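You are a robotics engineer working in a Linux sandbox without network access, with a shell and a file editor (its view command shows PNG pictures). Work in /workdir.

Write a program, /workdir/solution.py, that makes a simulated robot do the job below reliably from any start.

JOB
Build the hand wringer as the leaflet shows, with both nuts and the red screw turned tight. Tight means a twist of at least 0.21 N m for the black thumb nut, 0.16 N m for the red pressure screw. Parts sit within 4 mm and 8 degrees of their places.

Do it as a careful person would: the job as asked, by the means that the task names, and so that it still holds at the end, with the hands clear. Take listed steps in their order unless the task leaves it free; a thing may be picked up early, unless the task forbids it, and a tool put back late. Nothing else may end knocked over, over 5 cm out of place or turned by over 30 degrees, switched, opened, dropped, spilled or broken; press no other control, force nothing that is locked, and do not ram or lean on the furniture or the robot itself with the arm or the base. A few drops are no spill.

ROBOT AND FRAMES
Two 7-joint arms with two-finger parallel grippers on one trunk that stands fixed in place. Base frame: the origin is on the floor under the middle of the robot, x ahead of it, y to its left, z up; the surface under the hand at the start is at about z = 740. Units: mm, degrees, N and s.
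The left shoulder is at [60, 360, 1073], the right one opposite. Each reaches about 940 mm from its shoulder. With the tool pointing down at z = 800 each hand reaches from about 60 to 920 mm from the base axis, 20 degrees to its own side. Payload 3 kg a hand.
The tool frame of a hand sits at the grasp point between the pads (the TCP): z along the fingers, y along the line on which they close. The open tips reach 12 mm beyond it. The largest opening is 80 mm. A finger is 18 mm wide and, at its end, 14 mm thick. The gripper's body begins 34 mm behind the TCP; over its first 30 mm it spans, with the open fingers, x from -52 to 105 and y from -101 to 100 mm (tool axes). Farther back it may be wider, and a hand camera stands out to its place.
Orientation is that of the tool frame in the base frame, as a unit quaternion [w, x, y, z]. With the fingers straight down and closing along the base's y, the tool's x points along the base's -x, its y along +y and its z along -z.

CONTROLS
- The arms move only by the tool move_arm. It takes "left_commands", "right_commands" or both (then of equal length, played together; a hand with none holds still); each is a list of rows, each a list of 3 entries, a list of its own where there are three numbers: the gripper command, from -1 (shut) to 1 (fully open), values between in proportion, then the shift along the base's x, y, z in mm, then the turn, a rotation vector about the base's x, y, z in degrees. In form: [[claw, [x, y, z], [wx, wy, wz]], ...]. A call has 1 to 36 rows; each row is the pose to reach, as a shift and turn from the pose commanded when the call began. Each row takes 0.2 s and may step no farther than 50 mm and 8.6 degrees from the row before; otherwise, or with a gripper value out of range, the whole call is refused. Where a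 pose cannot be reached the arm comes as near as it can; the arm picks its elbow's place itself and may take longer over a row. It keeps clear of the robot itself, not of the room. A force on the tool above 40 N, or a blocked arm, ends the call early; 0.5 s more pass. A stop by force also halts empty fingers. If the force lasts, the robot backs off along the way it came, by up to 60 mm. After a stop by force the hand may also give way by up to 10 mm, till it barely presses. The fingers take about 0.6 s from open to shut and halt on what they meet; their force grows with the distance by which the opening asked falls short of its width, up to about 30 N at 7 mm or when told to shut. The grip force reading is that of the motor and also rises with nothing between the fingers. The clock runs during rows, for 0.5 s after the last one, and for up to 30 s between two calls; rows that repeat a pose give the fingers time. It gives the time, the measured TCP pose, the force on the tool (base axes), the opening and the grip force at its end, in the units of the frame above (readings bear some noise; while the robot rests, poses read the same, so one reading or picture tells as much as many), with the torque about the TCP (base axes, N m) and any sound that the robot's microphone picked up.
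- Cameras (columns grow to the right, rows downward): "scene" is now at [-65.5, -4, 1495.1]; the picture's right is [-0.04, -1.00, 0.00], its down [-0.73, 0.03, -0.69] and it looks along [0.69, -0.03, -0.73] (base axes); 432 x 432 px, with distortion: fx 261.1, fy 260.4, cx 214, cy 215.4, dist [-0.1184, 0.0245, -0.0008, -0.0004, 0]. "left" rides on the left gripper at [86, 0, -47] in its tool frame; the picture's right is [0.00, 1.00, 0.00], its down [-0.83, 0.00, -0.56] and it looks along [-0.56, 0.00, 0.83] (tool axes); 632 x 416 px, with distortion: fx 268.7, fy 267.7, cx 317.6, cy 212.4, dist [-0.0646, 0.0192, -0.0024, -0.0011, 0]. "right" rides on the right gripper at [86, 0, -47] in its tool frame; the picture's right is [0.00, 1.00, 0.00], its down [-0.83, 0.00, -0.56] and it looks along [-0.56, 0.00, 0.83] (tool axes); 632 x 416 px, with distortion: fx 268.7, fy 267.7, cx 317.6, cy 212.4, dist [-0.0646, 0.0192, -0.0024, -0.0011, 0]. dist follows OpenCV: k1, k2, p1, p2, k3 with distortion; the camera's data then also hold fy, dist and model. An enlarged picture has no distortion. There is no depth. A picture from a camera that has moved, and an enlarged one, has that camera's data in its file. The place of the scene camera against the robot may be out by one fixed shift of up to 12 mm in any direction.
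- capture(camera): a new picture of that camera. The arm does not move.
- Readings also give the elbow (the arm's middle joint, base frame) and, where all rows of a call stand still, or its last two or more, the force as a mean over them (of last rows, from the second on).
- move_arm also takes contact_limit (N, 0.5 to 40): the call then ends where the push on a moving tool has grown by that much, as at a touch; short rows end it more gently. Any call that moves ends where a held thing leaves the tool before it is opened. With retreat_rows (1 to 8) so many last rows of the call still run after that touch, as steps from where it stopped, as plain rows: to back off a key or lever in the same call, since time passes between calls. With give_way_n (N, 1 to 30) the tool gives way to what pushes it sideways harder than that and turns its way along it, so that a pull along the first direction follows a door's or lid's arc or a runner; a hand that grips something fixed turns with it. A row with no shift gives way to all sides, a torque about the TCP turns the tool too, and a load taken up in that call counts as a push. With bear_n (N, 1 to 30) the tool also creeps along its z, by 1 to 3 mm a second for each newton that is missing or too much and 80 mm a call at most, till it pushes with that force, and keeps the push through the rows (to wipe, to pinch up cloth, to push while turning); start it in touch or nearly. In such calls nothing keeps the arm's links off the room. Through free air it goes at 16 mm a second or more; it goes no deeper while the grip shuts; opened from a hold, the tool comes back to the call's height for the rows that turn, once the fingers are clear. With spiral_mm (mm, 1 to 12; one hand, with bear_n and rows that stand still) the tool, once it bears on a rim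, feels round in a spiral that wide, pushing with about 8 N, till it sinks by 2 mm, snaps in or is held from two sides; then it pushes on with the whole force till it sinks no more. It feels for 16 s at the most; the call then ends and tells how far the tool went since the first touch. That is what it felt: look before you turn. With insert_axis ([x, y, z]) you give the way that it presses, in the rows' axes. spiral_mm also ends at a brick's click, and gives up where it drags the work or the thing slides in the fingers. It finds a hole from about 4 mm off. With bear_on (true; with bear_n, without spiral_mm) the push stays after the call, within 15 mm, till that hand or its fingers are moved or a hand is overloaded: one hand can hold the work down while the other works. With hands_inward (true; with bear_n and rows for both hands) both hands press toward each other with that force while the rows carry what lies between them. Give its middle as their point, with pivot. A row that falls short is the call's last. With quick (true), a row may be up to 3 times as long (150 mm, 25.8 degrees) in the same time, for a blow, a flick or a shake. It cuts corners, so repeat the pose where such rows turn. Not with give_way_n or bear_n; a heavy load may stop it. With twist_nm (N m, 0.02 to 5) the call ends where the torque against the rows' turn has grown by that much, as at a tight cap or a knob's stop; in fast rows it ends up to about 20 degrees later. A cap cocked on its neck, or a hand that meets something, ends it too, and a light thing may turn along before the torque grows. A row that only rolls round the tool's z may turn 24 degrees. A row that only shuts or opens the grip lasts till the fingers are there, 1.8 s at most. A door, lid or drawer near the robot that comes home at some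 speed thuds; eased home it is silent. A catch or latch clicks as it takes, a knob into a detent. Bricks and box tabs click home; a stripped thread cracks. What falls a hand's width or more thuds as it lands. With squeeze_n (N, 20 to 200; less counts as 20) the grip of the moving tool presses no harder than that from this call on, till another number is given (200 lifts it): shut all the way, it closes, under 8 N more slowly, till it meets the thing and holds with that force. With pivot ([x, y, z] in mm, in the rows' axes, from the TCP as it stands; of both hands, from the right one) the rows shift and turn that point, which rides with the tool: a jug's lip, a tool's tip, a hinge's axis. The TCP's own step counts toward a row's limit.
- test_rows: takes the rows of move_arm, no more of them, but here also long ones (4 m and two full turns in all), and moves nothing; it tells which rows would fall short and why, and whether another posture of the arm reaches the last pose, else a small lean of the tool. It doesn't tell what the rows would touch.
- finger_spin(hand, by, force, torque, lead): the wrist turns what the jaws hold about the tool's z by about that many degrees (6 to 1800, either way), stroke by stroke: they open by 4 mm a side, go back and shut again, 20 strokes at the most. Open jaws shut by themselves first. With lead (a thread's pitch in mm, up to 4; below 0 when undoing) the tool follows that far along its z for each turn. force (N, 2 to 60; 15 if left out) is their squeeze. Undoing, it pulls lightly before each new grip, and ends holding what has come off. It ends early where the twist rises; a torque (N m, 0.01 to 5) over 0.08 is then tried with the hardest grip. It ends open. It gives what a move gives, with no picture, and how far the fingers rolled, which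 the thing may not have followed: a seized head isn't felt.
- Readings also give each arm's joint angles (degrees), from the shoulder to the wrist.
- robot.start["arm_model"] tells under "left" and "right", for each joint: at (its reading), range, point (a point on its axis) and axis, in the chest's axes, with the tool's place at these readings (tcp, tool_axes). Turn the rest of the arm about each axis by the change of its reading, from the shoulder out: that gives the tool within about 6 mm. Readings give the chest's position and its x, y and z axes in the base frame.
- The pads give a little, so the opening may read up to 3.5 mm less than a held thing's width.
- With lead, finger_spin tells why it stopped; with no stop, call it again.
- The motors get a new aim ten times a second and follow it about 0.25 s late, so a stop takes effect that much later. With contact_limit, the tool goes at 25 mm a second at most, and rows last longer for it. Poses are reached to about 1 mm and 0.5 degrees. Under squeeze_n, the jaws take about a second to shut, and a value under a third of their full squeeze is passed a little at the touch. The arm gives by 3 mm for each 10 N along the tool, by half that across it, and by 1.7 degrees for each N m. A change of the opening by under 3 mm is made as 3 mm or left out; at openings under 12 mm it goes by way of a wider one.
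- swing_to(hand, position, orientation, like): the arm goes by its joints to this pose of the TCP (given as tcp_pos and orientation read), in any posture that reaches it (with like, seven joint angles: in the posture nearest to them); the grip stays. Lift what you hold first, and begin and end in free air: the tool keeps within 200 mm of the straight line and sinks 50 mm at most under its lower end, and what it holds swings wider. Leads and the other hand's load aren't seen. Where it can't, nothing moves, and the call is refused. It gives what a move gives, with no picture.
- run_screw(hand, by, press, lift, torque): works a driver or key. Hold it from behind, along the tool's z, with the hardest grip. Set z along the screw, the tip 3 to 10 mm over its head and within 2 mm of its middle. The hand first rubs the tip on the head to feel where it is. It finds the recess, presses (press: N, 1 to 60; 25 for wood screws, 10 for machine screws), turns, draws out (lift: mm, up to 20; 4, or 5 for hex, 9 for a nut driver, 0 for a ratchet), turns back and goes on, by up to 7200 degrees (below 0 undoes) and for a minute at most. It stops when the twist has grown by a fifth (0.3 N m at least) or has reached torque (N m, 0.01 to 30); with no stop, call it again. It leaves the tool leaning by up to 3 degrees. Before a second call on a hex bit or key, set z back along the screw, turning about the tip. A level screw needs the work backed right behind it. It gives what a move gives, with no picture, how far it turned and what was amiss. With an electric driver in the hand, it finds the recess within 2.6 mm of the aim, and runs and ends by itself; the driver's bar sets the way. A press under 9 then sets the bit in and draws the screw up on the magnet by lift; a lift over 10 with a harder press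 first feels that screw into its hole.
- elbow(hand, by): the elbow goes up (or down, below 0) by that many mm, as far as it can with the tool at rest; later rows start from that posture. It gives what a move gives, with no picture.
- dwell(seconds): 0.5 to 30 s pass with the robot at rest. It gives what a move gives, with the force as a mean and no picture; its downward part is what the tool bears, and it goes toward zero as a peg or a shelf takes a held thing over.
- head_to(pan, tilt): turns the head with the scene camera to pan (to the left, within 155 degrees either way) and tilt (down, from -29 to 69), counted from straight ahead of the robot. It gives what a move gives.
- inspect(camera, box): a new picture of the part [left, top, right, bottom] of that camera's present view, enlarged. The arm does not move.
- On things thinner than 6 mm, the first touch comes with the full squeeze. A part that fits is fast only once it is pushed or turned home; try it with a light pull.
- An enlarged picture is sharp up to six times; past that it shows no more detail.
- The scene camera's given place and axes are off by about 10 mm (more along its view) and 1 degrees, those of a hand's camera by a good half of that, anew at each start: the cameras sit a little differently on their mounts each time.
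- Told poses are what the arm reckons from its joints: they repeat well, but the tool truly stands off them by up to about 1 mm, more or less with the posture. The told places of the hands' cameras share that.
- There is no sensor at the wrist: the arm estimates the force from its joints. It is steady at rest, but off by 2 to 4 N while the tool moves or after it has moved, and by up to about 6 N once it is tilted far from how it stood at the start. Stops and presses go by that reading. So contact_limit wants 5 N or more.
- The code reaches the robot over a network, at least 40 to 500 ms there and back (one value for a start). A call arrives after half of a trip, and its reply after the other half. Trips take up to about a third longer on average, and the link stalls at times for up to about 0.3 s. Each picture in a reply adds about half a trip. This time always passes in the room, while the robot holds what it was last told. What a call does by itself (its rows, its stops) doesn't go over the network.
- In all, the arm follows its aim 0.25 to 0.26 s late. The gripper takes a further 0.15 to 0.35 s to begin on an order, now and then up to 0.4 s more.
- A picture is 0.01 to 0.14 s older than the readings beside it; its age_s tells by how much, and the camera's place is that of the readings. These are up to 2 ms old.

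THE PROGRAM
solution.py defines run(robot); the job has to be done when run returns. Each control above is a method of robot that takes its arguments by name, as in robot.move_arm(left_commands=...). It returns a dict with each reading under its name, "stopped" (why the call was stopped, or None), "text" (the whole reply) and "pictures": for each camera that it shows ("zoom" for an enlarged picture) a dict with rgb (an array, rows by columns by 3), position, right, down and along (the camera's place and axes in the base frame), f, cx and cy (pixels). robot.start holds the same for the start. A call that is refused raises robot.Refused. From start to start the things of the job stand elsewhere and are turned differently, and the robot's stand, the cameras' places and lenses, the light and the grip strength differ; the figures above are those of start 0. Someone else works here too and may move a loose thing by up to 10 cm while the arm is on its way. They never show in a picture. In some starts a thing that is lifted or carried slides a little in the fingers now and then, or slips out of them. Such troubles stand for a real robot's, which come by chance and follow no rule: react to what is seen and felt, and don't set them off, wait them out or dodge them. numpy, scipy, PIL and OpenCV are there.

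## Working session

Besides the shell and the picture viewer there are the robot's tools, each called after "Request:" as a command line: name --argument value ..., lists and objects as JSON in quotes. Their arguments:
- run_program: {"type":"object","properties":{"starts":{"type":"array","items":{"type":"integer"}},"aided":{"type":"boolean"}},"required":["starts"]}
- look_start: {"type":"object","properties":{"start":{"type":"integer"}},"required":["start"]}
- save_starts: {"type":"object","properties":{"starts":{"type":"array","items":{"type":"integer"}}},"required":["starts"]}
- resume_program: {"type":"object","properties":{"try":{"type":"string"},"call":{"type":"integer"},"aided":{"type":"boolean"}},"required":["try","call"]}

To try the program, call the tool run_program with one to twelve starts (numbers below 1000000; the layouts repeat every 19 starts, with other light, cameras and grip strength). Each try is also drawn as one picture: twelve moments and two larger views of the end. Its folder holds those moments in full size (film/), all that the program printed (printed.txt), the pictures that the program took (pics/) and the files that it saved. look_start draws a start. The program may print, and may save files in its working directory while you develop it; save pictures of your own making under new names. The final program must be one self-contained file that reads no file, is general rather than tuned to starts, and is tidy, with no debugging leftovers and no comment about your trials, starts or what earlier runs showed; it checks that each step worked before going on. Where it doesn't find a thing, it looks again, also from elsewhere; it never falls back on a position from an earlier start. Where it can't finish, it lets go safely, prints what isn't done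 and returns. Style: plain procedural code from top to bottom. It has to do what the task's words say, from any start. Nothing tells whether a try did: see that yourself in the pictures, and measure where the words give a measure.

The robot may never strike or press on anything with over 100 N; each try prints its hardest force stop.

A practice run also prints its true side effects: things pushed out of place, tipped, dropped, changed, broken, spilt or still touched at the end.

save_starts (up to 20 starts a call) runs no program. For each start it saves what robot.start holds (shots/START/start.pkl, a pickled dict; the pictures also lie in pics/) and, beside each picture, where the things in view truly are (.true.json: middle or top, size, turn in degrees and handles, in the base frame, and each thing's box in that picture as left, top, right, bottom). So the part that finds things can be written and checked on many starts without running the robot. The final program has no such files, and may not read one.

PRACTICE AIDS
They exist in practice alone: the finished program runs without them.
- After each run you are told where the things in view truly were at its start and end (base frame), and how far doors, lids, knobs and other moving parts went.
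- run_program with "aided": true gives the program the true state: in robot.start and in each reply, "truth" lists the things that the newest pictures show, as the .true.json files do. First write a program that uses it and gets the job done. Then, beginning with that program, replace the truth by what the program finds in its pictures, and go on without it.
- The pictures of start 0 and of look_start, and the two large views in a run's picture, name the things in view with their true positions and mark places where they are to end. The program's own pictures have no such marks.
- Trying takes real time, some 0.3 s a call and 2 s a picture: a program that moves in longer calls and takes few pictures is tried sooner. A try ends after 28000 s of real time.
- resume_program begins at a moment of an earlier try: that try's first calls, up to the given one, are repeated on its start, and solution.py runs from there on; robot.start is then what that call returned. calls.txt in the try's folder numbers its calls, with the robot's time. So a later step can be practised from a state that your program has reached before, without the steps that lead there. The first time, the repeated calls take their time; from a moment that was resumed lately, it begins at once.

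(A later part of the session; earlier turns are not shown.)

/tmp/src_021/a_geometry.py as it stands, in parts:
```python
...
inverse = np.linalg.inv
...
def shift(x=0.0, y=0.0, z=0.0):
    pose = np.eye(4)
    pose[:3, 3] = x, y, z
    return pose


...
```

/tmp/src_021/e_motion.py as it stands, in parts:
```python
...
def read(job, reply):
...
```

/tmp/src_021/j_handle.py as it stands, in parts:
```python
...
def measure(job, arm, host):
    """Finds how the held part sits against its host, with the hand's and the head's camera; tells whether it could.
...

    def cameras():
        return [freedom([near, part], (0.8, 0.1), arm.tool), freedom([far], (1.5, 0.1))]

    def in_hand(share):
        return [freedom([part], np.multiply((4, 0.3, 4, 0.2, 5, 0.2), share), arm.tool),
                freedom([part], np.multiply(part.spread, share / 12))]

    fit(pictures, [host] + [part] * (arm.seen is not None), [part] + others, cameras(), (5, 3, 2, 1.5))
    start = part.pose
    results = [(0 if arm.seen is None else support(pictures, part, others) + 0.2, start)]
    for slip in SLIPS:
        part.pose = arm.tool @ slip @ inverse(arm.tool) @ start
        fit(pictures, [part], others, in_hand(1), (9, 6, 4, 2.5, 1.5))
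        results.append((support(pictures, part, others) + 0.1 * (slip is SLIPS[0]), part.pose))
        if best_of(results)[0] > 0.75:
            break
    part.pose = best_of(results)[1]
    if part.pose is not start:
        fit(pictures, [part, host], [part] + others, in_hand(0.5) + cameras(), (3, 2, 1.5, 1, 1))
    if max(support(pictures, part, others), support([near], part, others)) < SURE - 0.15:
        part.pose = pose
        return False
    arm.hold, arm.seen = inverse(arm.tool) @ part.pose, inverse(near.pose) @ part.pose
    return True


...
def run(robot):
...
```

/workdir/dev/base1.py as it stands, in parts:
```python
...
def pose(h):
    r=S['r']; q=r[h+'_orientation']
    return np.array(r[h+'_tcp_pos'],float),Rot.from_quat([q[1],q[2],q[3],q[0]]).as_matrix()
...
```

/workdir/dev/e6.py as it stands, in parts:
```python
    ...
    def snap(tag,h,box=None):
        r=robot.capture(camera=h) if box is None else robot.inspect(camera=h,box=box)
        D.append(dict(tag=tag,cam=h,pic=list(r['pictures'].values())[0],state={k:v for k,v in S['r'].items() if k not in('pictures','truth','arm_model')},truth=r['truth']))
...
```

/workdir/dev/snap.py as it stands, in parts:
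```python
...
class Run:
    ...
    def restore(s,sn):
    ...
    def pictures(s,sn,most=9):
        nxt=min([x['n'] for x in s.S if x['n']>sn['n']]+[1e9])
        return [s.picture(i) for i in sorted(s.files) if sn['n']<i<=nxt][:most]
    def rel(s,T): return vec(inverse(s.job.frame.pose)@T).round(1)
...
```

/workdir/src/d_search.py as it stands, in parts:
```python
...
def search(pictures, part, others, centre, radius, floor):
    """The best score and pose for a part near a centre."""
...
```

```bash
cd /workdir && paste <(cut -c1-62 /tmp/n8_before.txt | sed 's/  */ /g; s/ [0-9.]*$//') <(sed 's/.*\(True\|False\)/\1/; s/  */ /g' /tmp/n8_after.txt)
```

```text
10 154 board True 2 [-94.7 314.3 10.3] t0 0.95	True 2 [-94.8 314.3 10. ] t0 0.98 0.98
10 187 board True 2 [62.1 -0.5 87.4] t1 0.84	True 2 [61.4 -0.9 87.9] t1 0.83 0.83
28 150 board True 2 [-94.7 314.1 10.4] t0 0.96	True 2 [-94.8 314.2 10. ] t0 0.99 0.99
28 176 board True 2 [61.4 -0.7 87.2] t1 0.87	True 2 [60.7 -1. 87.7] t1 0.83 0.83
27 191 board True 2 [-94.7 396.4 10.5] t0 0.90	True 2 [-94.7 396.4 10.5] t0 0.80 0.80
27 222 board True 2 [62.5 -1.3 88.5] t1 0.87	True 2 [62.3 -1.6 89. ] t1 0.89 0.89
27 227 board True 2 [-94.6 314. 10.9] t0 0.98	True 2 [-94.6 314.1 10.6] t0 0.97 0.97
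27 260 board True 2 [-60.7 -0.2 89.2] t0 0.92	True 2 [-60.7 -0.2 89.3] t0 0.91 0.91
27 320 block True 2 [ 85. 339.9 16. ] t0 0.66	True 2 [ 85. 339.8 16. ] t0 0.66 0.66
27 354 block True 2 [ 0.8 -127.5 141.9] t0 0.56	True 2 [ 0.9 -127.6 141.6] t0 0.55 0.55
27 360 block True 2 [ 99.4 429.7 15.9] t0 0.74	True 2 [ 99.2 429.6 15.7] t0 0.74 0.74
27 391 block True 2 [ 0.8 127.6 141.1] t0 0.72	True 2 [ 0.8 127.3 140.4] t0 0.73 0.73
27 397 spring True 2 [ 84.7 279.8 12.6] t0 0.99	True 2 [ 84.7 279.9 12.6] t0 0.99 0.99
27 428 spring True 2 [ 0.5 -127.2 157.8] t0 0.80	True 2 [ 0.6 -127.3 157.8] t0 0.82 0.82
27 435 spring True 2 [ 84.9 224.7 12.5] t0 1.00	True 2 [ 84.8 224.7 12.4] t0 0.99 0.99
27 451 spring True 2 [ 69.7 277.2 12.6] t0 0.95	True 2 [ 69.6 277.2 12.6] t0 0.95 0.95
27 482 spring True 2 [ 2. 127.9 157.3] t0 0.74	True 2 [ 2. 127.9 157.3] t0 0.79 0.79
27 502 spring True 2 [ 75. 279.8 12.8] t0 0.95	True 2 [ 75. 279.8 12.8] t0 0.94 0.94
27 527 spring True 2 [ 1.8 127.8 157.4] t0 0.82	True 2 [ 1.8 127.8 157.5] t0 0.83 0.83
27 533 e beam True 2 [ -88.6 -259.6 11.6] t1 0.69	True 2 [ -88.5 -259.7 12.3] t0 0.72 0.72
27 577 e beam True 2 [ 1.5 0.5 173.2] t0 0.74	True 2 [ 1.4 -0.5 173.4] t0 0.74 0.74
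27 586 e beam True 2 [ 1.8 0.2 173.1] t1 0.90	True 2 [ 1.6 1.3 173.5] t1 0.91 0.91
27 593 e beam True 2 [ 1.7 0.2 173.3] t2 0.91	True 2 [ 1.4 1.2 173.8] t2 0.92 0.92
27 604 e beam True 2 [ 1.5 0.4 173.5] t2 0.69	True 2 [ 1.3 -0.6 173.8] t2 0.70 0.70
27 682 mb nut True 2 [ 84.3 -280.3 7.8] t0 0.75	True 2 [ 84.4 -280.4 7.9] t0 0.75 0.75
27 788 mb nut True 2 [ 23.4 127.5 219.2] t0 0.65	True 2 [ 23.4 127.5 219.1] t0 0.66 0.66
27 794 mb nut True 2 [ 84.1 -340.1 7.7] t0 0.74	True 2 [ 84.2 -340. 7.6] t0 0.75 0.75
27 906 mb nut True 2 [ -22.1 -127.7 218.9] t0 0.73	True 2 [ -22. -127.7 218.8] t0 0.74 0.74
27 1040 mb nut True 2 [ -21.9 -127.3 219.6] t0 0.68	True 2 [ -21.9 -127.3 219.8] t0 0.68 0.68
27 1187 mb nut True 2 [ -22.1 -127.4 219.7] t0 0.68	True 2 [ -22. -127.4 219.7] t0 0.66 0.66
27 1206 mb nut True 2 [ -22.1 -127.4 219.6] t0 0.66	True 2 [ -22. -127.3 219.7] t0 0.67 0.67
27 1212 screw True 2 [ 72.1 -489.1 19.6] t90 0.74	True 2 [ 72.2 -488.5 19.7] t90 0.81 0.81
27 1234 screw True 2 [-106.3 -307.5 13. ] t72 0.76	True 2 [-106. -307.2 13.8] t72 0.77 0.77
27 1259 screw True 2 [ 0.6 -0.8 221.8] t0 0.78	True 2 [ 0.7 -0.3 222.4] t0 0.78 0.78
27 1268 screw True 2 [ 0.6 -0.2 221.8] t0 0.78	True 2 [ 0.8 -0.2 222.2] t0 0.77 0.77
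27 1277 screw True 2 [ 0.6 0.5 221.8] t0 0.79	True 2 [ 0.8 0.5 222.2] t0 0.79 0.79
22 201 board True 2 [-94.8 396.5 10.7] t0 0.92	True 2 [-94.8 396.5 10.5] t0 0.95 0.95
22 236 board True 2 [61.8 -1.1 88.5] t1 0.85	True 2 [61.4 -1.3 88.9] t1 0.86 0.86
22 241 board True 2 [-94.7 313.9 10.9] t0 0.98	True 2 [-94.7 314. 10.5] t0 0.98 0.98
22 272 board True 2 [-94.3 314.2 11. ] t0 0.92	True 2 [-94.3 314.2 10.6] t0 0.95 0.95
22 305 board True 2 [-62.9 0.2 89.1] t0 0.89	True 2 [-63.1 0.3 89.2] t0 0.89 0.89
22 360 block True 2 [ 85.4 339.8 16. ] t0 0.69	True 2 [ 85.5 339.7 16. ] t0 0.69 0.69
22 394 block True 2 [ -0.5 -127.2 142. ] t0 0.56	True 2 [ -0.3 -127.5 141.3] t0 0.61 0.61
22 401 block True 2 [ 85.3 399.8 16.1] t0 0.64	True 2 [ 85.5 399.9 16.1] t0 0.64 0.64
22 431 block True 2 [ -0.1 127.7 141.4] t0 0.67	True 2 [ -0.2 127.5 140.9] t0 0.74 0.74
22 437 spring True 2 [ 85.2 279.7 12.7] t0 0.98	True 2 [ 85.2 279.8 12.6] t0 1.00 1.00
22 461 spring True 2 [ -1.7 -127.7 156.9] t0 0.82	True 2 [ -1.9 -127.6 157.3] t0 0.82 0.82
22 467 spring True 2 [ 85.1 224.8 12.7] t0 0.98	True 2 [ 85.1 224.9 12.8] t0 0.99 0.99
22 477 spring False 3 [ 85.1 224.8 12.7] t0 -1.00	False 3 [ 85.1 224.8 12.7] t0 -1.00 0.03
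22 503 spring True 2 [ 44.4 292.9 13.2] t0 0.93	True 2 [ 44.4 292.7 12.6] t0 0.93 0.93
22 531 spring True 2 [ 0.1 127.5 157. ] t0 0.71	True 2 [ 0. 127.4 157.3] t0 0.80 0.80
22 537 e beam True 2 [ -91.5 -257.8 9.8] t1 0.65	True 2 [ -91.4 -257.8 10.5] t1 0.69 0.69
22 549 e beam True 2 [ -90.2 -258.1 11. ] t2 0.80	True 2 [ -89.3 -258.8 12.6] t2 0.80 0.80
22 590 e beam True 2 [ 0.9 -0.1 174. ] t0 0.68	True 2 [ 0.7 -0.9 174.7] t1 0.67 0.67
22 638 mb nut True 2 [ 84.9 -339.6 7.8] t0 0.75	True 2 [ 84.9 -339.7 8. ] t0 0.74 0.74
22 673 mb nut True 2 [ 22.6 127.8 224.9] t0 0.76	True 2 [ 22.7 127.7 224.7] t0 0.76 0.76
22 816 mb nut True 2 [ 22.9 127.9 218.9] t0 0.68	True 2 [ 22.9 127.8 218.7] t0 0.68 0.68
22 899 mb nut True 2 [ 23. 127.9 218.8] t0 0.68	True 2 [ 23. 127.8 218.6] t0 0.68 0.68
22 978 mb nut True 2 [ 22.9 127.8 219. ] t0 0.68	True 2 [ 23. 127.7 218.7] t0 0.68 0.68
22 985 mb nut True 2 [ 86.9 -206. 8. ] t0 0.75	True 2 [ 86.9 -206. 8. ] t0 0.75 0.75
22 1008 mb nut True 2 [-110.8 -299.5 7.8] t0 0.69	True 2 [-110.7 -299.4 7.8] t0 0.70 0.70
22 1053 mb nut True 2 [ -22.2 -127.6 219.1] t0 0.76	True 2 [ -22.2 -127.6 219. ] t0 0.77 0.77
22 1058 screw True 2 [ 80.6 -429.8 34.5] t0 0.96	True 2 [ 80.6 -429.7 35.4] t0 0.96 0.96
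22 1086 screw True 2 [ 0.2 -0.6 222.3] t0 0.92	True 2 [ 0.1 -0.7 222.6] t0 0.93 0.93
22 1176 screw True 2 [ 0. 0.2 214.1] t0 0.89	True 2 [ 0.1 -0.5 214.3] t0 0.89 0.89
22 1303 screw True 2 [ 0.2 0.2 213.9] t0 0.89	True 2 [ 0.3 -0.3 214.2] t0 0.89 0.89
22 1430 screw True 2 [ 0.2 0.7 213.7] t0 0.89	True 2 [ 0.2 0.6 214.2] t0 0.89 0.89
```

```bash
cd /workdir && dev/F 021_start10 | tail -22 | cut -c1-200;  dev/F 021_start28 | tail -8 | cut -c1-200; cat runs/021_start10/printed.txt; ls runs/021_start10
```

```text
 243.6 #124 measure True [-0.1 -0. 77.3 0. 80.4 -0.] in [-3.6 -2.9 0. 65.3 -65.6 -71.8] 0.93 0.3
 243.6 #124 insert True 41.6
 264.8 #134 look crank roller True [-1.3 -0.8 76.9 -0.2 18.4 0.] 0.72 1.6
 264.8 #134 DONE crank roller [1.8 0.2]
 274.4 #138 look crank roller True [-0.2 -0.9 76.5 -0. 29.8 -0.1] 0.88 1.3
 274.4 #138 plan crank roller right 2.3 w 42 56 pick [1.3 -0.9 79.1 23.4 23.4 87.7] put [-0.2 -0.9 79.5 -0.1 -0. 89.9] 0.4
 291.5 #145 grasp True 41.7 [-0.4 0.8 76.5 -0. 29.8 -0.1] 0.75
 307.0 #153 look crank roller True [-1. -0.2 75.7 -0. 0.5 0.2] 0.81 1.7
 307.0 #153 crank 0.5 frame [564.22 -49.84 0.06]
 321.1 #159 look apron board True [-94.7 314.2 5.7 -0.2 0.1 90.] 0.95 1.7
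 321.1 #159 plan apron board left 1.4 w 49.7 63.7 pick [-94.8 314.3 19.7 -0.2 -0.1 0.] put [62. 0. 99. -0. -0. -90.] 0.3
 336.2 #164 grasp True 49.4 [-94.2 314.4 5.7 -0.1 -0.2 -90.] 0.97
 351.5 #171 measure True [61.1 0.2 133.8 1.4 0.1 179.8] in [-0.4 -0.4 16.2 0.5 0.5 90.3] 0.98 0.4
 354.7 #174 measure True [62.3 0.6 106.5 -0.2 0.1 179.8] in [-0. -0.1 15.4 0.5 0.5 90.3] 0.94 0.3
 356.6 #177 measure True [62.2 -0.4 106. -0.1 0.1 179.8] in [-0.2 -0.2 15.8 0.5 0.7 90.3] 0.94 0.3
 358.5 #180 measure True [61.2 -0.3 106.1 0.2 0. -179.7] in [-0.1 0.4 15.3 0.5 0.6 90.2] 0.94 0.3
 363.0 #184 measure True [62.1 -1.2 84.8 0.2 0. -179.6] in [-0.2 -0.5 15.5 0.3 0.7 90.2] 0.99 0.3
 363.0 #184 insert True 49.4
 377.0 #192 look apron board True [61.8 -0.7 81.7 -0.1 1.4 0.5] 0.84 1.6
 377.0 #192 plan apron board None 0.2
 377.0 #192 plan apron board None 0.3
 385.9 #195 end cpu 137.77227233
 304.2 #167 measure True [61.7 0.8 134.3 -1.7 0. -179.9] in [-0.4 0.9 15.8 0.8 0.8 90.1] 0.99 0.4
 306.7 #170 measure True [61.8 0.2 105.5 -0.4 0.3 -180.] in [-0.2 0.7 15.9 1.4 1.3 90.2] 0.97 0.5
 309.6 #173 measure True [62.3 -1. 84.7 -0.1 0.1 -179.9] in [0.7 0. 15.7 1.2 1.1 90.1] 0.98 0.3
 309.6 #173 insert True 49.6
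 320.9 #180 look apron board True [61.3 -0.7 81.7 -0.2 1. 0.1] 0.88 1.6
 320.9 #180 plan apron board None 0.3
 320.9 #180 plan apron board None 0.3
 329.5 #184 end cpu 137.177725085
Stopped: the apron board cannot be gripped where it lies
Not done: apron board, apron board, plain roller, bearing block, bearing block, red spring, red spring, pressure beam, top bar, thumb nut, thumb nut, pressure screw
calls.txt
film
film.png
log.txt
pics
printed.txt
rec.pkl
snaps.pkl
solution.py
```

```bash
cd /workdir && dev/F 021_start17 | sed -n '/DONE bearing/,$p' | tail -n +12 | head -50 | cut -c1-200; echo; dev/F 021_start25 | sed -n '/DONE top bar/,$p' | head -60 | cut -c1-200
```

```text
 564.3 #334 measure True [-0.3 126.6 146. -0.2 -0. 179.9] in [0.3 -0.5 23.6 0.2 6.8 0.5] 0.83 0.3
 564.3 #334 insert True 13.2
 580.8 #343 look bearing block True [0.4 128.3 124.9 -0. -0.2 -0.8] 0.75 1.9
 580.8 #343 DONE bearing block [1.8 0.8]
 593.0 #350 look red spring True [85.4 223.5 1.9 0.2 -0.1 -129.2] 0.98 1.8
 593.0 #350 plan red spring None 1.2
 593.0 #350 plan red spring left 8.4 w 21.5 35.5 pick [86.9 225.5 19.2 -13.4 27.8 49.6] put [-77.6 300. 17.2 -0. 29.8 0.] 3.2
 611.4 #355 grasp True 20.6 [84.5 224.4 1.9 -0.1 -0.1 51.1] 1.0
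 621.3 #360 measure True [-80.6 302.3 45. -0.1 -3.2 0.3] in [3.8 -2.4 17.2 0.4 32.7 -0.] 0.9 0.4
 626.1 #361 move_arm left [588.7, 347.5, 768.0] F [0.4, 1.0, 0.0] o 20.6 r14 touch
 629.2 #363 put down
 639.1 #369 look red spring True [-78.9 297.7 0.4 -0. -0.2 6.5] 0.96 1.4
 639.1 #369 plan red spring left 3.8 w 21.5 35.5 pick [-77.6 297.5 23.3 0.7 9.8 -8.5] put [1.4 -127. 173.7 0. 10. 0.] 1.4
 654.9 #375 grasp True 21.2 [-79.2 298.2 0.4 -0. -0.2 -8.8] 0.99
 664.9 #380 measure True [1.2 -125.5 235.6 0.1 -6.2 -0.2] in [2.6 -1.6 22.7 0.2 16.4 0.1] 0.94 0.3
 664.9 #380 insert False 21.2
 675.8 #385 measure True [-80.3 299.6 45.1 0.3 -0.3 0.2] in [2.7 -1.5 22.5 0.1 16.6 0.1] 0.88 0.2
 683.9 #388 put down
 693.1 #394 look red spring True [-80.6 298.6 0.5 -0. -0.2 -8.6] 0.97 1.4
 693.1 #394 plan red spring left 3.8 w 21.5 35.5 pick [-79.3 298.4 23.4 0.7 9.8 -8.6] put [1.4 -127. 173.7 0. 10. 0.] 1.4
 709.0 #400 grasp True 21.2 [-81.4 298.9 0.5 -0. -0.2 -8.9] 0.99
 719.1 #405 measure True [1.8 -126. 233.8 0.2 -6.5 -0.2] in [2.6 -1.6 24.5 -0.2 16.1 0.2] 0.95 0.3
 719.1 #405 insert False 21.2
 729.7 #410 measure True [-79.4 300.4 44.8 0.1 -0.4 0.3] in [2.2 -1.5 24.5 -0.2 16.2 0.2] 0.89 0.2
 737.6 #413 put down
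 746.8 #419 look red spring True [-81.4 297.7 0.3 -0. -0.2 -8.2] 0.96 1.3
 746.8 #419 plan red spring left 3.8 w 21.5 35.5 pick [-80.1 297.5 23.2 0.7 9.8 -8.2] put [1.4 -127. 173.7 0. 10. 0.] 1.3
 762.6 #425 grasp True 20.6 [-81.5 298. 0.3 -0. -0.2 -8.7] 0.99
 772.6 #430 measure True [1.8 -125.4 234.6 0.6 -6.1 -0.2] in [2.3 -1.4 23.6 -0.4 16.4 0.1] 0.96 0.3
 772.6 #430 insert False 20.6
 783.4 #435 measure True [-80.1 300.4 45.3 0.4 -0. 0.1] in [2.4 -1.6 23.1 -0.4 16.4 0.] 0.91 0.2
 791.1 #438 put down
 800.4 #444 look red spring True [-81.3 297.9 0.5 -0. -0.2 -5.4] 0.95 1.4
 800.4 #444 plan red spring left 3.8 w 21.5 35.5 pick [-80. 297.8 23.4 0.4 9.8 -5.4] put [1.4 -127. 173.7 0. 10. 0.] 1.4
 816.4 #450 grasp True 20.6 [-81.6 298.1 0.5 -0. -0.2 -5.6] 0.99
 826.5 #455 measure True [1.7 -125.2 235.9 0.2 -6.4 -0.2] in [2. -1.6 23.7 -0.2 16.2 0.1] 0.94 0.3
 826.5 #455 insert False 20.6
 837.4 #460 measure True [-81.9 300.4 42.5 0.2 1.5 -0.5] in [3.1 -1.6 25.6 -0.3 14.3 0.2] 0.95 0.4
 845.0 #463 put down
 854.2 #469 look red spring True [-78.9 298.4 0.3 -0. -0.2 -4.2] 0.96 1.3
 854.2 #469 plan red spring left 3.8 w 21.5 35.5 pick [-77.6 298.3 23.2 0.3 9.8 -4.2] put [1.4 -127. 173.7 0. 10. 0.] 1.4
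 870.0 #475 grasp True 20.8 [-79.6 298.6 0.3 -0. -0.2 -4.6] 1.0
 880.0 #480 measure True [1.3 -125.9 233.9 0.1 -6.1 -0.4] in [2.3 -1.4 24.3 -0.2 16.4 0.1] 0.95 0.3
 880.0 #480 insert False 20.8
 890.6 #485 measure True [-80.3 299.8 45.8 0.4 -0.2 0.3] in [2.5 -1.5 23.9 -0.2 16.5 0.] 0.91 0.2
 895.3 #486 move_arm left [586.9, 349.2, 772.9] F [1.1, 0.6, -0.4] o 20.8 r14 touch
 898.6 #488 put down
 907.8 #494 look red spring True [-81.6 299.2 0.5 -0. -0.2 -8.8] 0.94 1.3
 907.8 #494 plan red spring left 3.8 w 21.5 35.5 pick [-80.2 299. 23.3 0.7 9.8 -8.7] put [1.4 -127. 173.7 0. 10. 0.] 1.3
 923.5 #500 grasp True 21.2 [-82.2 299.6 0.5 -0. -0.2 -9.2] 1.0

1368.9 #625 DONE top bar [2. 0.4]
1383.5 #631 look crank roller True [0.5 1.4 74.1 -0.3 -3.5 0.] 0.85 1.9
1383.5 #631 crank -3.5 frame [615.42 -0.92 -0.06]
1406.0 #640 look thumb nut True [79.7 -257.4 0.7 0. -0.1 89.3] 0.7 2.0
1406.0 #640 plan thumb nut right 5.0 w 27.5 41.5 pick [77.8 -255.5 17.7 -23.4 9.8 132.6] put [19.9 125.6 233. 26.1 7. -148.] 1.9
1430.8 #646 grasp True 26.5 [79.9 -257.8 0.7 -0. -0.1 134.4] 0.74
1442.2 #652 measure True [22.9 125.4 256.1 0.3 -0.7 -150.1] in [2.1 -1.8 18.4 -0.3 19.8 0.1] 0.83 0.4
1446.3 #655 measure True [22. 127.5 227.7 0.4 -0.2 -150.1] in [2.6 -1.2 17.5 -0.5 19.8 0.1] 0.87 0.3
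1449.2 #658 measure True [22.1 127.4 226.9 -0.2 0. -150.1] in [3. -1.2 17.1 -0.5 19.7 0.2] 0.91 0.2
1452.8 #659 move_arm right [635.2, 127.3, 984.5] F [1.7, 6.3, 1.0] o 26.5 r4 touch
1454.4 #662 measure True [23. 127.3 226.9 -0.1 0.1 -150.] in [3.4 -1. 17.7 -0.4 19.7 0.1] 0.92 0.2
1457.4 #665 measure True [23. 127.2 227. -0.2 0.1 -150.] in [3.3 -1.4 17.8 -0.4 19.7 0.1] 0.87 0.3
1460.3 #668 measure True [22. 126.5 227.1 -0.2 0.1 -150.] in [3.7 -1.3 17.7 -0.5 19.7 0.1] 0.87 0.2
1465.0 #670 move_arm right [634.7, 126.6, 987.4] F [3.2, 3.1, 2.1] o 26.5 r5 touch
1466.3 #673 measure True [22. 126.8 227.3 -0.2 0.1 -150.1] in [3.7 -1.2 17.8 -0.5 19.8 0.1] 0.91 0.2
1469.3 #676 measure True [22.9 126.8 227.1 -0.2 0. -150.1] in [3.5 -1.2 17.8 -0.5 19.8 0.1] 0.9 0.3
1473.1 #677 move_arm right [635.0, 127.1, 984.8] F [0.0, 5.8, 2.0] o 26.5 r5 touch
1474.5 #680 measure True [23.1 127.5 227. -0.1 0.2 -150.] in [3.8 -1.2 18.4 -0.4 19.9 0.2] 0.87 0.2
1477.3 #683 measure True [22. 126.6 226.7 0.4 -0.6 -149.9] in [3.6 -1. 17.9 -0.4 19.8 0.1] 0.93 0.3
1480.1 #686 measure True [20.6 127.6 226.4 -0.1 0.2 -149.9] in [3.4 -0.8 18.2 -0.5 20. 0.1] 0.88 0.3
1485.1 #688 move_arm right [634.5, 125.7, 988.7] F [1.3, 3.5, 1.3] o 26.5 r5 touch
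1486.2 #691 measure True [22.6 126.9 227.2 0.4 0.4 -149.9] in [3.7 -1.4 17.9 -0.5 19.7 0.2] 0.85 0.2
1489.1 #694 measure True [21.7 127.7 227.5 0.2 -0.3 -149.9] in [3.6 -1.1 17.9 -0.3 19.8 0.1] 0.92 0.2
1492.1 #697 measure True [22.7 127.8 227.1 -0.5 -0.2 -149.9] in [3.8 -1.2 17.9 -0.5 19.8 0.1] 0.89 0.2
1496.8 #699 move_arm right [634.6, 126.9, 984.7] F [1.2, 3.0, 3.5] o 26.5 r4 touch
1498.2 #702 measure True [22.4 127.8 226.4 -0.6 -0.2 -149.9] in [4.6 -1.2 18. -0.5 19.8 0.1] 0.86 0.2
1501.1 #705 measure True [22.6 126.6 227.3 0.2 0.3 -149.9] in [4.2 -1.3 18.5 -0.5 19.9 0.1] 0.85 0.2
1503.9 #708 measure True [22.1 125.7 226.7 0.1 -0.4 -149.9] in [4.2 -1.1 18.6 -0.5 19.8 0.2] 0.85 0.2
1508.8 #710 move_arm right [633.9, 124.9, 988.9] F [0.6, 5.5, 0.6] o 26.5 r4 touch
1510.0 #713 measure True [22.4 126.4 226.7 0.1 0.2 -149.9] in [4.3 -1.2 18.4 -0.4 19.9 0.2] 0.86 0.2
1512.9 #716 measure True [22.4 126.3 227.9 -0.1 -0.4 -149.9] in [4.4 -1.3 18.2 -0.3 19.8 0.1] 0.84 0.2
1515.7 #719 measure True [22.4 127.3 226.7 0.1 0.2 -149.9] in [4. -1.4 18.7 -0.5 19.9 0.2] 0.85 0.2
1519.5 #720 move_arm right [633.9, 126.5, 986.6] F [0.0, 3.9, -0.1] o 26.5 r4 touch
1520.9 #721 insert False 26.5
1535.1 #725 move_arm right [509.3, -302.2, 843.9] F [-1.9, -0.1, 4.9] o 0.0 r3 held thing left the tool
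1535.1 #725 TRAVEL FAILED right [509.15 -302.18 812.12 0.25 -160.08 0.74] [509.3 -302.2 843.9 -0.16 -159.85 0.65]
1539.1 #727 put down
1578.5 #744 stock 6.4 [('thumb nut', [-108.0, -303.0, 0.0]), ('thumb nut', [90.0, -369.0, 0.0]), ('pressure ', [49.0, -521.0, 20.0]), ('screw hol', [79.0, -429.0, 0.0])]
1595.0 #748 look thumb nut True [-108.2 -302. 0.3 0.1 0. -88.4] 0.67 1.9
1595.0 #748 plan thumb nut right 1.5 w 27.5 41.5 pick [-108.2 -302.1 14.8 0. -0.1 61.6] put [22.3 127. 230.5 0. -0. 120.] 2.9
1611.3 #753 grasp True 26.6 [-108.4 -302. 0.3 0. -0.1 61.6] 0.59
1621.9 #758 measure True [23.2 125. 254.1 -0.1 -0.1 120.] in [1.8 -0.2 16.9 0.3 -0. 0.] 0.94 0.3
1626.0 #761 measure True [22. 128.2 229.5 0.5 0.1 120.] in [1.1 -0. 13.5 0.2 -0.1 0.] 0.76 0.2
1628.7 #764 measure True [22.1 127.2 227.2 -0.1 -0.2 119.9] in [0.8 -0. 14.6 0.2 0. 0.] 0.78 0.2
1632.5 #765 move_arm right [637.3, 127.5, 981.2] F [0.8, 2.0, 1.8] o 26.6 r5 touch
1632.5 #767 measure True [22. 127.6 220. -0.1 -0.2 119.9] in [0.7 0.1 13.2 0.2 -0. 0.] 0.87 0.2
1635.5 #770 measure True [21.9 126.5 227. -0.1 -0.2 119.9] in [0.3 -0.1 13.7 0.2 -0.1 0.] 0.8 0.2
1638.2 #773 measure True [22.9 127.5 226.8 -0.1 -0.2 119.9] in [0.7 -0.3 13.3 0.2 -0.1 0.] 0.77 0.2
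1641.1 #776 measure True [21.9 126.6 227. 0.2 0.7 120.] in [0.4 0. 12.3 0.3 0. -0.] 0.84 0.2
1644.6 #777 move_arm right [637.5, 127.3, 981.1] F [2.0, -0.1, 1.1] o 26.6 r4 touch
1646.2 #780 measure True [22. 127.5 226.4 -0.1 -0.2 120.] in [0.3 -0.1 13.1 0.2 0. 0.] 0.78 0.2
1649.1 #783 measure True [22.9 126.6 227.2 -0.1 -0.2 120.] in [0.5 -0.3 13.1 0.2 0. -0.] 0.75 0.2
1651.9 #786 measure True [22.9 127.4 227. 0.4 0.1 120.] in [0.3 -0. 12.8 0.2 -0.1 0.] 0.78 0.2
1656.6 #788 move_arm right [637.7, 127.0, 981.3] F [-2.5, -1.3, 4.0] o 26.6 r5 touch
1658.1 #791 measure True [22.9 127.7 226.5 -0.1 -0.2 120.] in [-0.5 -0.3 12.6 0.3 -0.1 -0.] 0.74 0.2
1660.9 #794 measure True [21.5 126.4 227.6 0.4 0.1 120.] in [-0.2 -0. 13. 0.1 -0.1 -0.] 0.8 0.2
1663.6 #797 measure True [21.5 127.1 227.1 -0.1 -0.2 120.] in [-0. 0.2 12.5 0.2 0. 0.] 0.74 0.2
1667.2 #798 move_arm right [637.4, 127.0, 981.2] F [3.8, 2.2, 1.6] o 26.6 r4 touch
1668.7 #801 measure True [21.7 127. 226.6 -0.1 -0.2 120.] in [-0.4 0.1 12.2 0.3 -0.1 0.] 0.77 0.2
1671.6 #804 measure True [21.9 127.8 227.1 0. 0.2 119.9] in [0.3 0.2 11.9 0.4 -0. 0.] 0.79 0.2
```

```bash
cd /workdir && export OMP_NUM_THREADS=1 && cat > dev/n14.py <<'E'
# replay chains of measure calls: n14.py name run... ; prints the in-hand z (tool in part) of each measure
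exec(open('/workdir/dev/snap.py').read())
if os.environ.get('PATCH'): exec(open(os.environ['PATCH']).read())
ALL=[]
for name in sys.argv[2:]:
    r=Run(name); chain=None; out=[]
    for sn in r.S:
        if sn['tag']!='measure':
            if len(out)>2:
                o=np.array(out); print(name[9:],n0,'z',o[:,2].round(1)[:9],'sd',o[1:].std(0).round(2),'last',last[:3]); ALL.append(o[1:].std(0))
            chain=None; out=[]; continue
        job,part,arm=r.restore(sn)
        if sys.argv[1] not in part.name or len(out)>8: continue
        if chain: arm.hold,arm.seen=chain; part.pose=arm.tool@arm.hold
        else: n0=sn['n']
        for p in job.parts:
            if p.seat is not None and p.pose[2,2]>0: p.pose=shift(z=(job.frame.pose@p.seat)[2,3]-p.pose[2,3])@p.pose
        Q=r.pictures(sn,2); photograph=lambda *a:Q.pop(0)
        host=job.parts[10] if 'screw' in part.name else job.frame
        measure(job,arm,host); chain=arm.hold,arm.seen; out.append(inverse(arm.hold)[:3,3]); last=r.rel(part.pose)
print('mean sd',np.mean(ALL,0))
E
R="021_start25 021_start11 021_start20 021_start22 021_start27 021_start33 021_start34"
python3 - <<'E'
import re
s=open('/workdir/src/j_handle.py').read(); m=re.search(r'^def measure\(.*?(?=\n\n\n)',s,re.S|re.M).group(0)
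open('/tmp/pA.py','w').write(m.replace("(0.8, 0.1), arm.tool)","(0.8, 0.8, 0.15, 0.1, 0.1, 0.1), shift(*arm.tool[:3,3]))"))
open('/tmp/pB.py','w').write(m.replace("[host] + [part]","[job.frame,job.parts[10]] + [part]").replace("[part, host]","[part, job.frame,job.parts[10]]"))
E
(python3 dev/n14.py nut $R > /tmp/o0.txt &  PATCH=/tmp/pA.py python3 dev/n14.py nut $R > /tmp/oA.txt; wait); PATCH=/tmp/pB.py python3 dev/n14.py nut $R > /tmp/oB.txt; for f in 0 A B; do echo == $f; sed 's/  */ /g' /tmp/o$f.txt; done
```

```text
== 0
25 650 z [18.3 17.5 17.3 17.8 18. 17.9 18. 18. 18.5] sd [0.33 0.11 0.35] last [ 23.3 127.6 226.9]
25 756 z [16.9 13.5 14.6 13.2 13.7 13.3 12.3 13.1 13.1] sd [0.27 0.12 0.61] last [ 22.9 126.5 227.2]
25 849 z [16.6 13.8 14.4 14.8 14.5 14.2 13.6 14.3 14. ] sd [0.4 0.24 0.35] last [ 23.1 126.5 227.8]
25 937 z [17.3 14.7 14.8 63.4] sd [ 0.12 0.08 22.91] last [ 21.9 127.6 218.7]
11 725 z [15.8 14.6 14.8 63.6] sd [ 0.36 0.06 23.05] last [ 22.2 127.2 218.2]
11 837 z [ 15.7 15.8 15.6 15.5 133. ] sd [ 78.99 166.91 50.84] last [ -22.3 -127.6 216.9]
20 553 z [16.5 15.9 16.3 68.4] sd [ 0.23 0.1 24.66] last [ 22.2 126.9 217.3]
20 866 z [17.5 17.4 17.4 17.4 17.1 17.1 16.8 17.1 17. ] sd [0.18 0.14 0.21] last [ -23.9 -126.7 227.1]
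22 653 z [ 16.1 15. 137.5] sd [256.32 201.44 61.24] last [ 23.7 128.2 217.6]
22 1019 z [16.6 15.8 65.6] sd [ 0.16 0.01 24.9 ] last [ -23. -127.5 217.5]
27 696 z [16.1 15.6 15.3 65.1] sd [ 0.51 0.03 23.42] last [ 22.3 126.9 217.4]
27 808 z [16. 15.5 15.5 15.2 66.4] sd [ 0.35 0.27 22.06] last [ -22.9 -127.9 217.3]
33 684 z [15.8 14.5 69.6] sd [ 0.45 0.25 27.51] last [ 21.4 126.9 218.5]
33 793 z [ 16.9 14.5 15.2 13.8 132.5] sd [ 48.05 166.31 51.12] last [ -24. -127.5 217.3]
34 561 z [16.3 14.9 64.6] sd [ 0.2 0.39 24.84] last [ 22. 127.1 217.9]
34 949 z [19. 19.7 18.5 23.3 20.2 20.2 19.7 19.6 19.4] sd [0.3 0.35 1.31] last [ -21.1 -127.6 226.5]
mean sd [24.2 33.55 22.46]
== A
25 650 z [18.4 18.2 18.1 18.2 18.4 18.3 18.3 18.3 18.7] sd [0.49 0.11 0.17] last [ 23.2 127.6 226.7]
25 756 z [15.9 14.5 15.7 13.3 14. 13.6 12.8 13.7 13.7] sd [0.23 0.14 0.84] last [ 23.2 126.2 226.6]
25 849 z [14.1 13.8 14.4 14.8 14.4 14.4 14.1 14.5 14.5] sd [0.53 0.26 0.27] last [ 23. 126.7 227.3]
25 937 z [15.2 14.9 15.1 63.1] sd [ 0.11 0.07 22.66] last [ 22. 127.5 219. ]
11 725 z [15.4 15.2 15.4 64.1] sd [ 0.59 0.07 23.01] last [ 22. 127.5 217.6]
11 837 z [ 15.7 16. 15.7 15.6 132.9] sd [ 78.91 166.94 50.73] last [ -22.3 -127.6 217. ]
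20 553 z [16.3 16.1 16.6 68.4] sd [ 0.4 0.07 24.56] last [ 21.9 126.7 217.3]
20 866 z [17.4 16.9 17. 17.1 17. 17. 16.9 17.1 16.9] sd [0.22 0.16 0.07] last [ -23.9 -126.7 227.2]
22 653 z [ 16.1 15.9 140.4] sd [255.7 201.67 62.26] last [ 24. 128.3 216.3]
22 1019 z [16.3 16.1 65.6] sd [ 0.39 0.01 24.76] last [ -23. -127.2 217.5]
27 696 z [16. 15.9 15.5 65.3] sd [ 0.66 0.02 23.4 ] last [ 22.2 127. 217.1]
27 808 z [16. 16. 15.9 15.6 66.5] sd [ 0.35 0.26 21.95] last [ -22.9 -127.8 217.2]
33 684 z [15.7 14.9 70.4] sd [ 0.31 0.23 27.77] last [ 21.3 126.9 217.7]
33 793 z [ 15.6 15.5 15.8 15.5 133.7] sd [ 48.03 166.21 51.15] last [ -23.9 -127.3 217.6]
34 561 z [15.8 15.5 65. ] sd [ 0.56 0.39 24.74] last [ 21.9 127.3 217.5]
34 949 z [19. 20.4 19.6 21.8 21.2 21.1 21.2 21.3 21. ] sd [0.33 0.16 0.63] last [ -20.9 -128. 224.8]
mean sd [24.24 33.55 22.44]
== B
25 650 z [20. 19.6 19.9 19.6 19.9 19.8 19.9 19.8 20.4] sd [0.27 0.16 0.23] last [ 22.6 127.1 224.9]
25 756 z [17.3 14.3 15.6 13.8 14.5 14. 13. 13.8 13.7] sd [0.39 0.22 0.69] last [ 23.1 126.8 226.6]
25 849 z [16.9 14.6 15.2 15.6 15.2 15. 14.5 15. 14.9] sd [0.47 0.26 0.33] last [ 23.1 126.8 226.9]
25 937 z [17.5 15.6 15.7 64.4] sd [ 0.44 0.27 22.97] last [ 22.4 128.1 217.7]
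11 725 z [15.8 15.2 15.3 63.8] sd [ 0.07 0.08 22.89] last [ 22.6 127.2 218. ]
11 837 z [ 15.6 15.7 15.4 15.4 132. ] sd [ 79.37 166.92 50.45] last [ -21.8 -127.7 217.3]
20 553 z [16.4 16.1 16.4 68.6] sd [ 0.08 0.22 24.68] last [ 22.3 127.3 217.1]
20 866 z [18.1 17.6 17.6 17.7 17.4 17.5 17. 17.5 17.5] sd [0.11 0.16 0.2 ] last [ -23. -125.5 226.6]
22 653 z [ 15.7 16.3 131.9] sd [256.41 201.58 57.83] last [ 22.9 127.5 217.1]
22 1019 z [16.3 15.9 65.5] sd [ 0.12 0.14 24.84] last [ -22. -127.7 217.6]
27 696 z [16. 15.3 15.1 65.2] sd [ 0.2 0.13 23.58] last [ 23.1 126.9 217.3]
27 808 z [16. 15.6 15.5 15.3 65.5] sd [ 0.59 0.08 21.65] last [ -21. -128.6 218.2]
33 684 z [15.9 15.2 70.6] sd [ 0.27 0.15 27.7 ] last [ 22.7 127.6 217.5]
33 793 z [ 16.8 15.6 15.7 15.4 132.9] sd [ 47.32 166.83 50.83] last [ -22.7 -127.5 217.3]
34 561 z [16.4 15.5 64.8] sd [ 0.12 0.31 24.64] last [ 22.2 127.3 217.7]
34 949 z [19.6 21. 20.3 21.1 21.2 21. 21.2 21.2 21.2] sd [0.13 0.12 0.28] last [ -20.5 -127.5 224.8]
mean sd [24.15 33.6 22.11]
```

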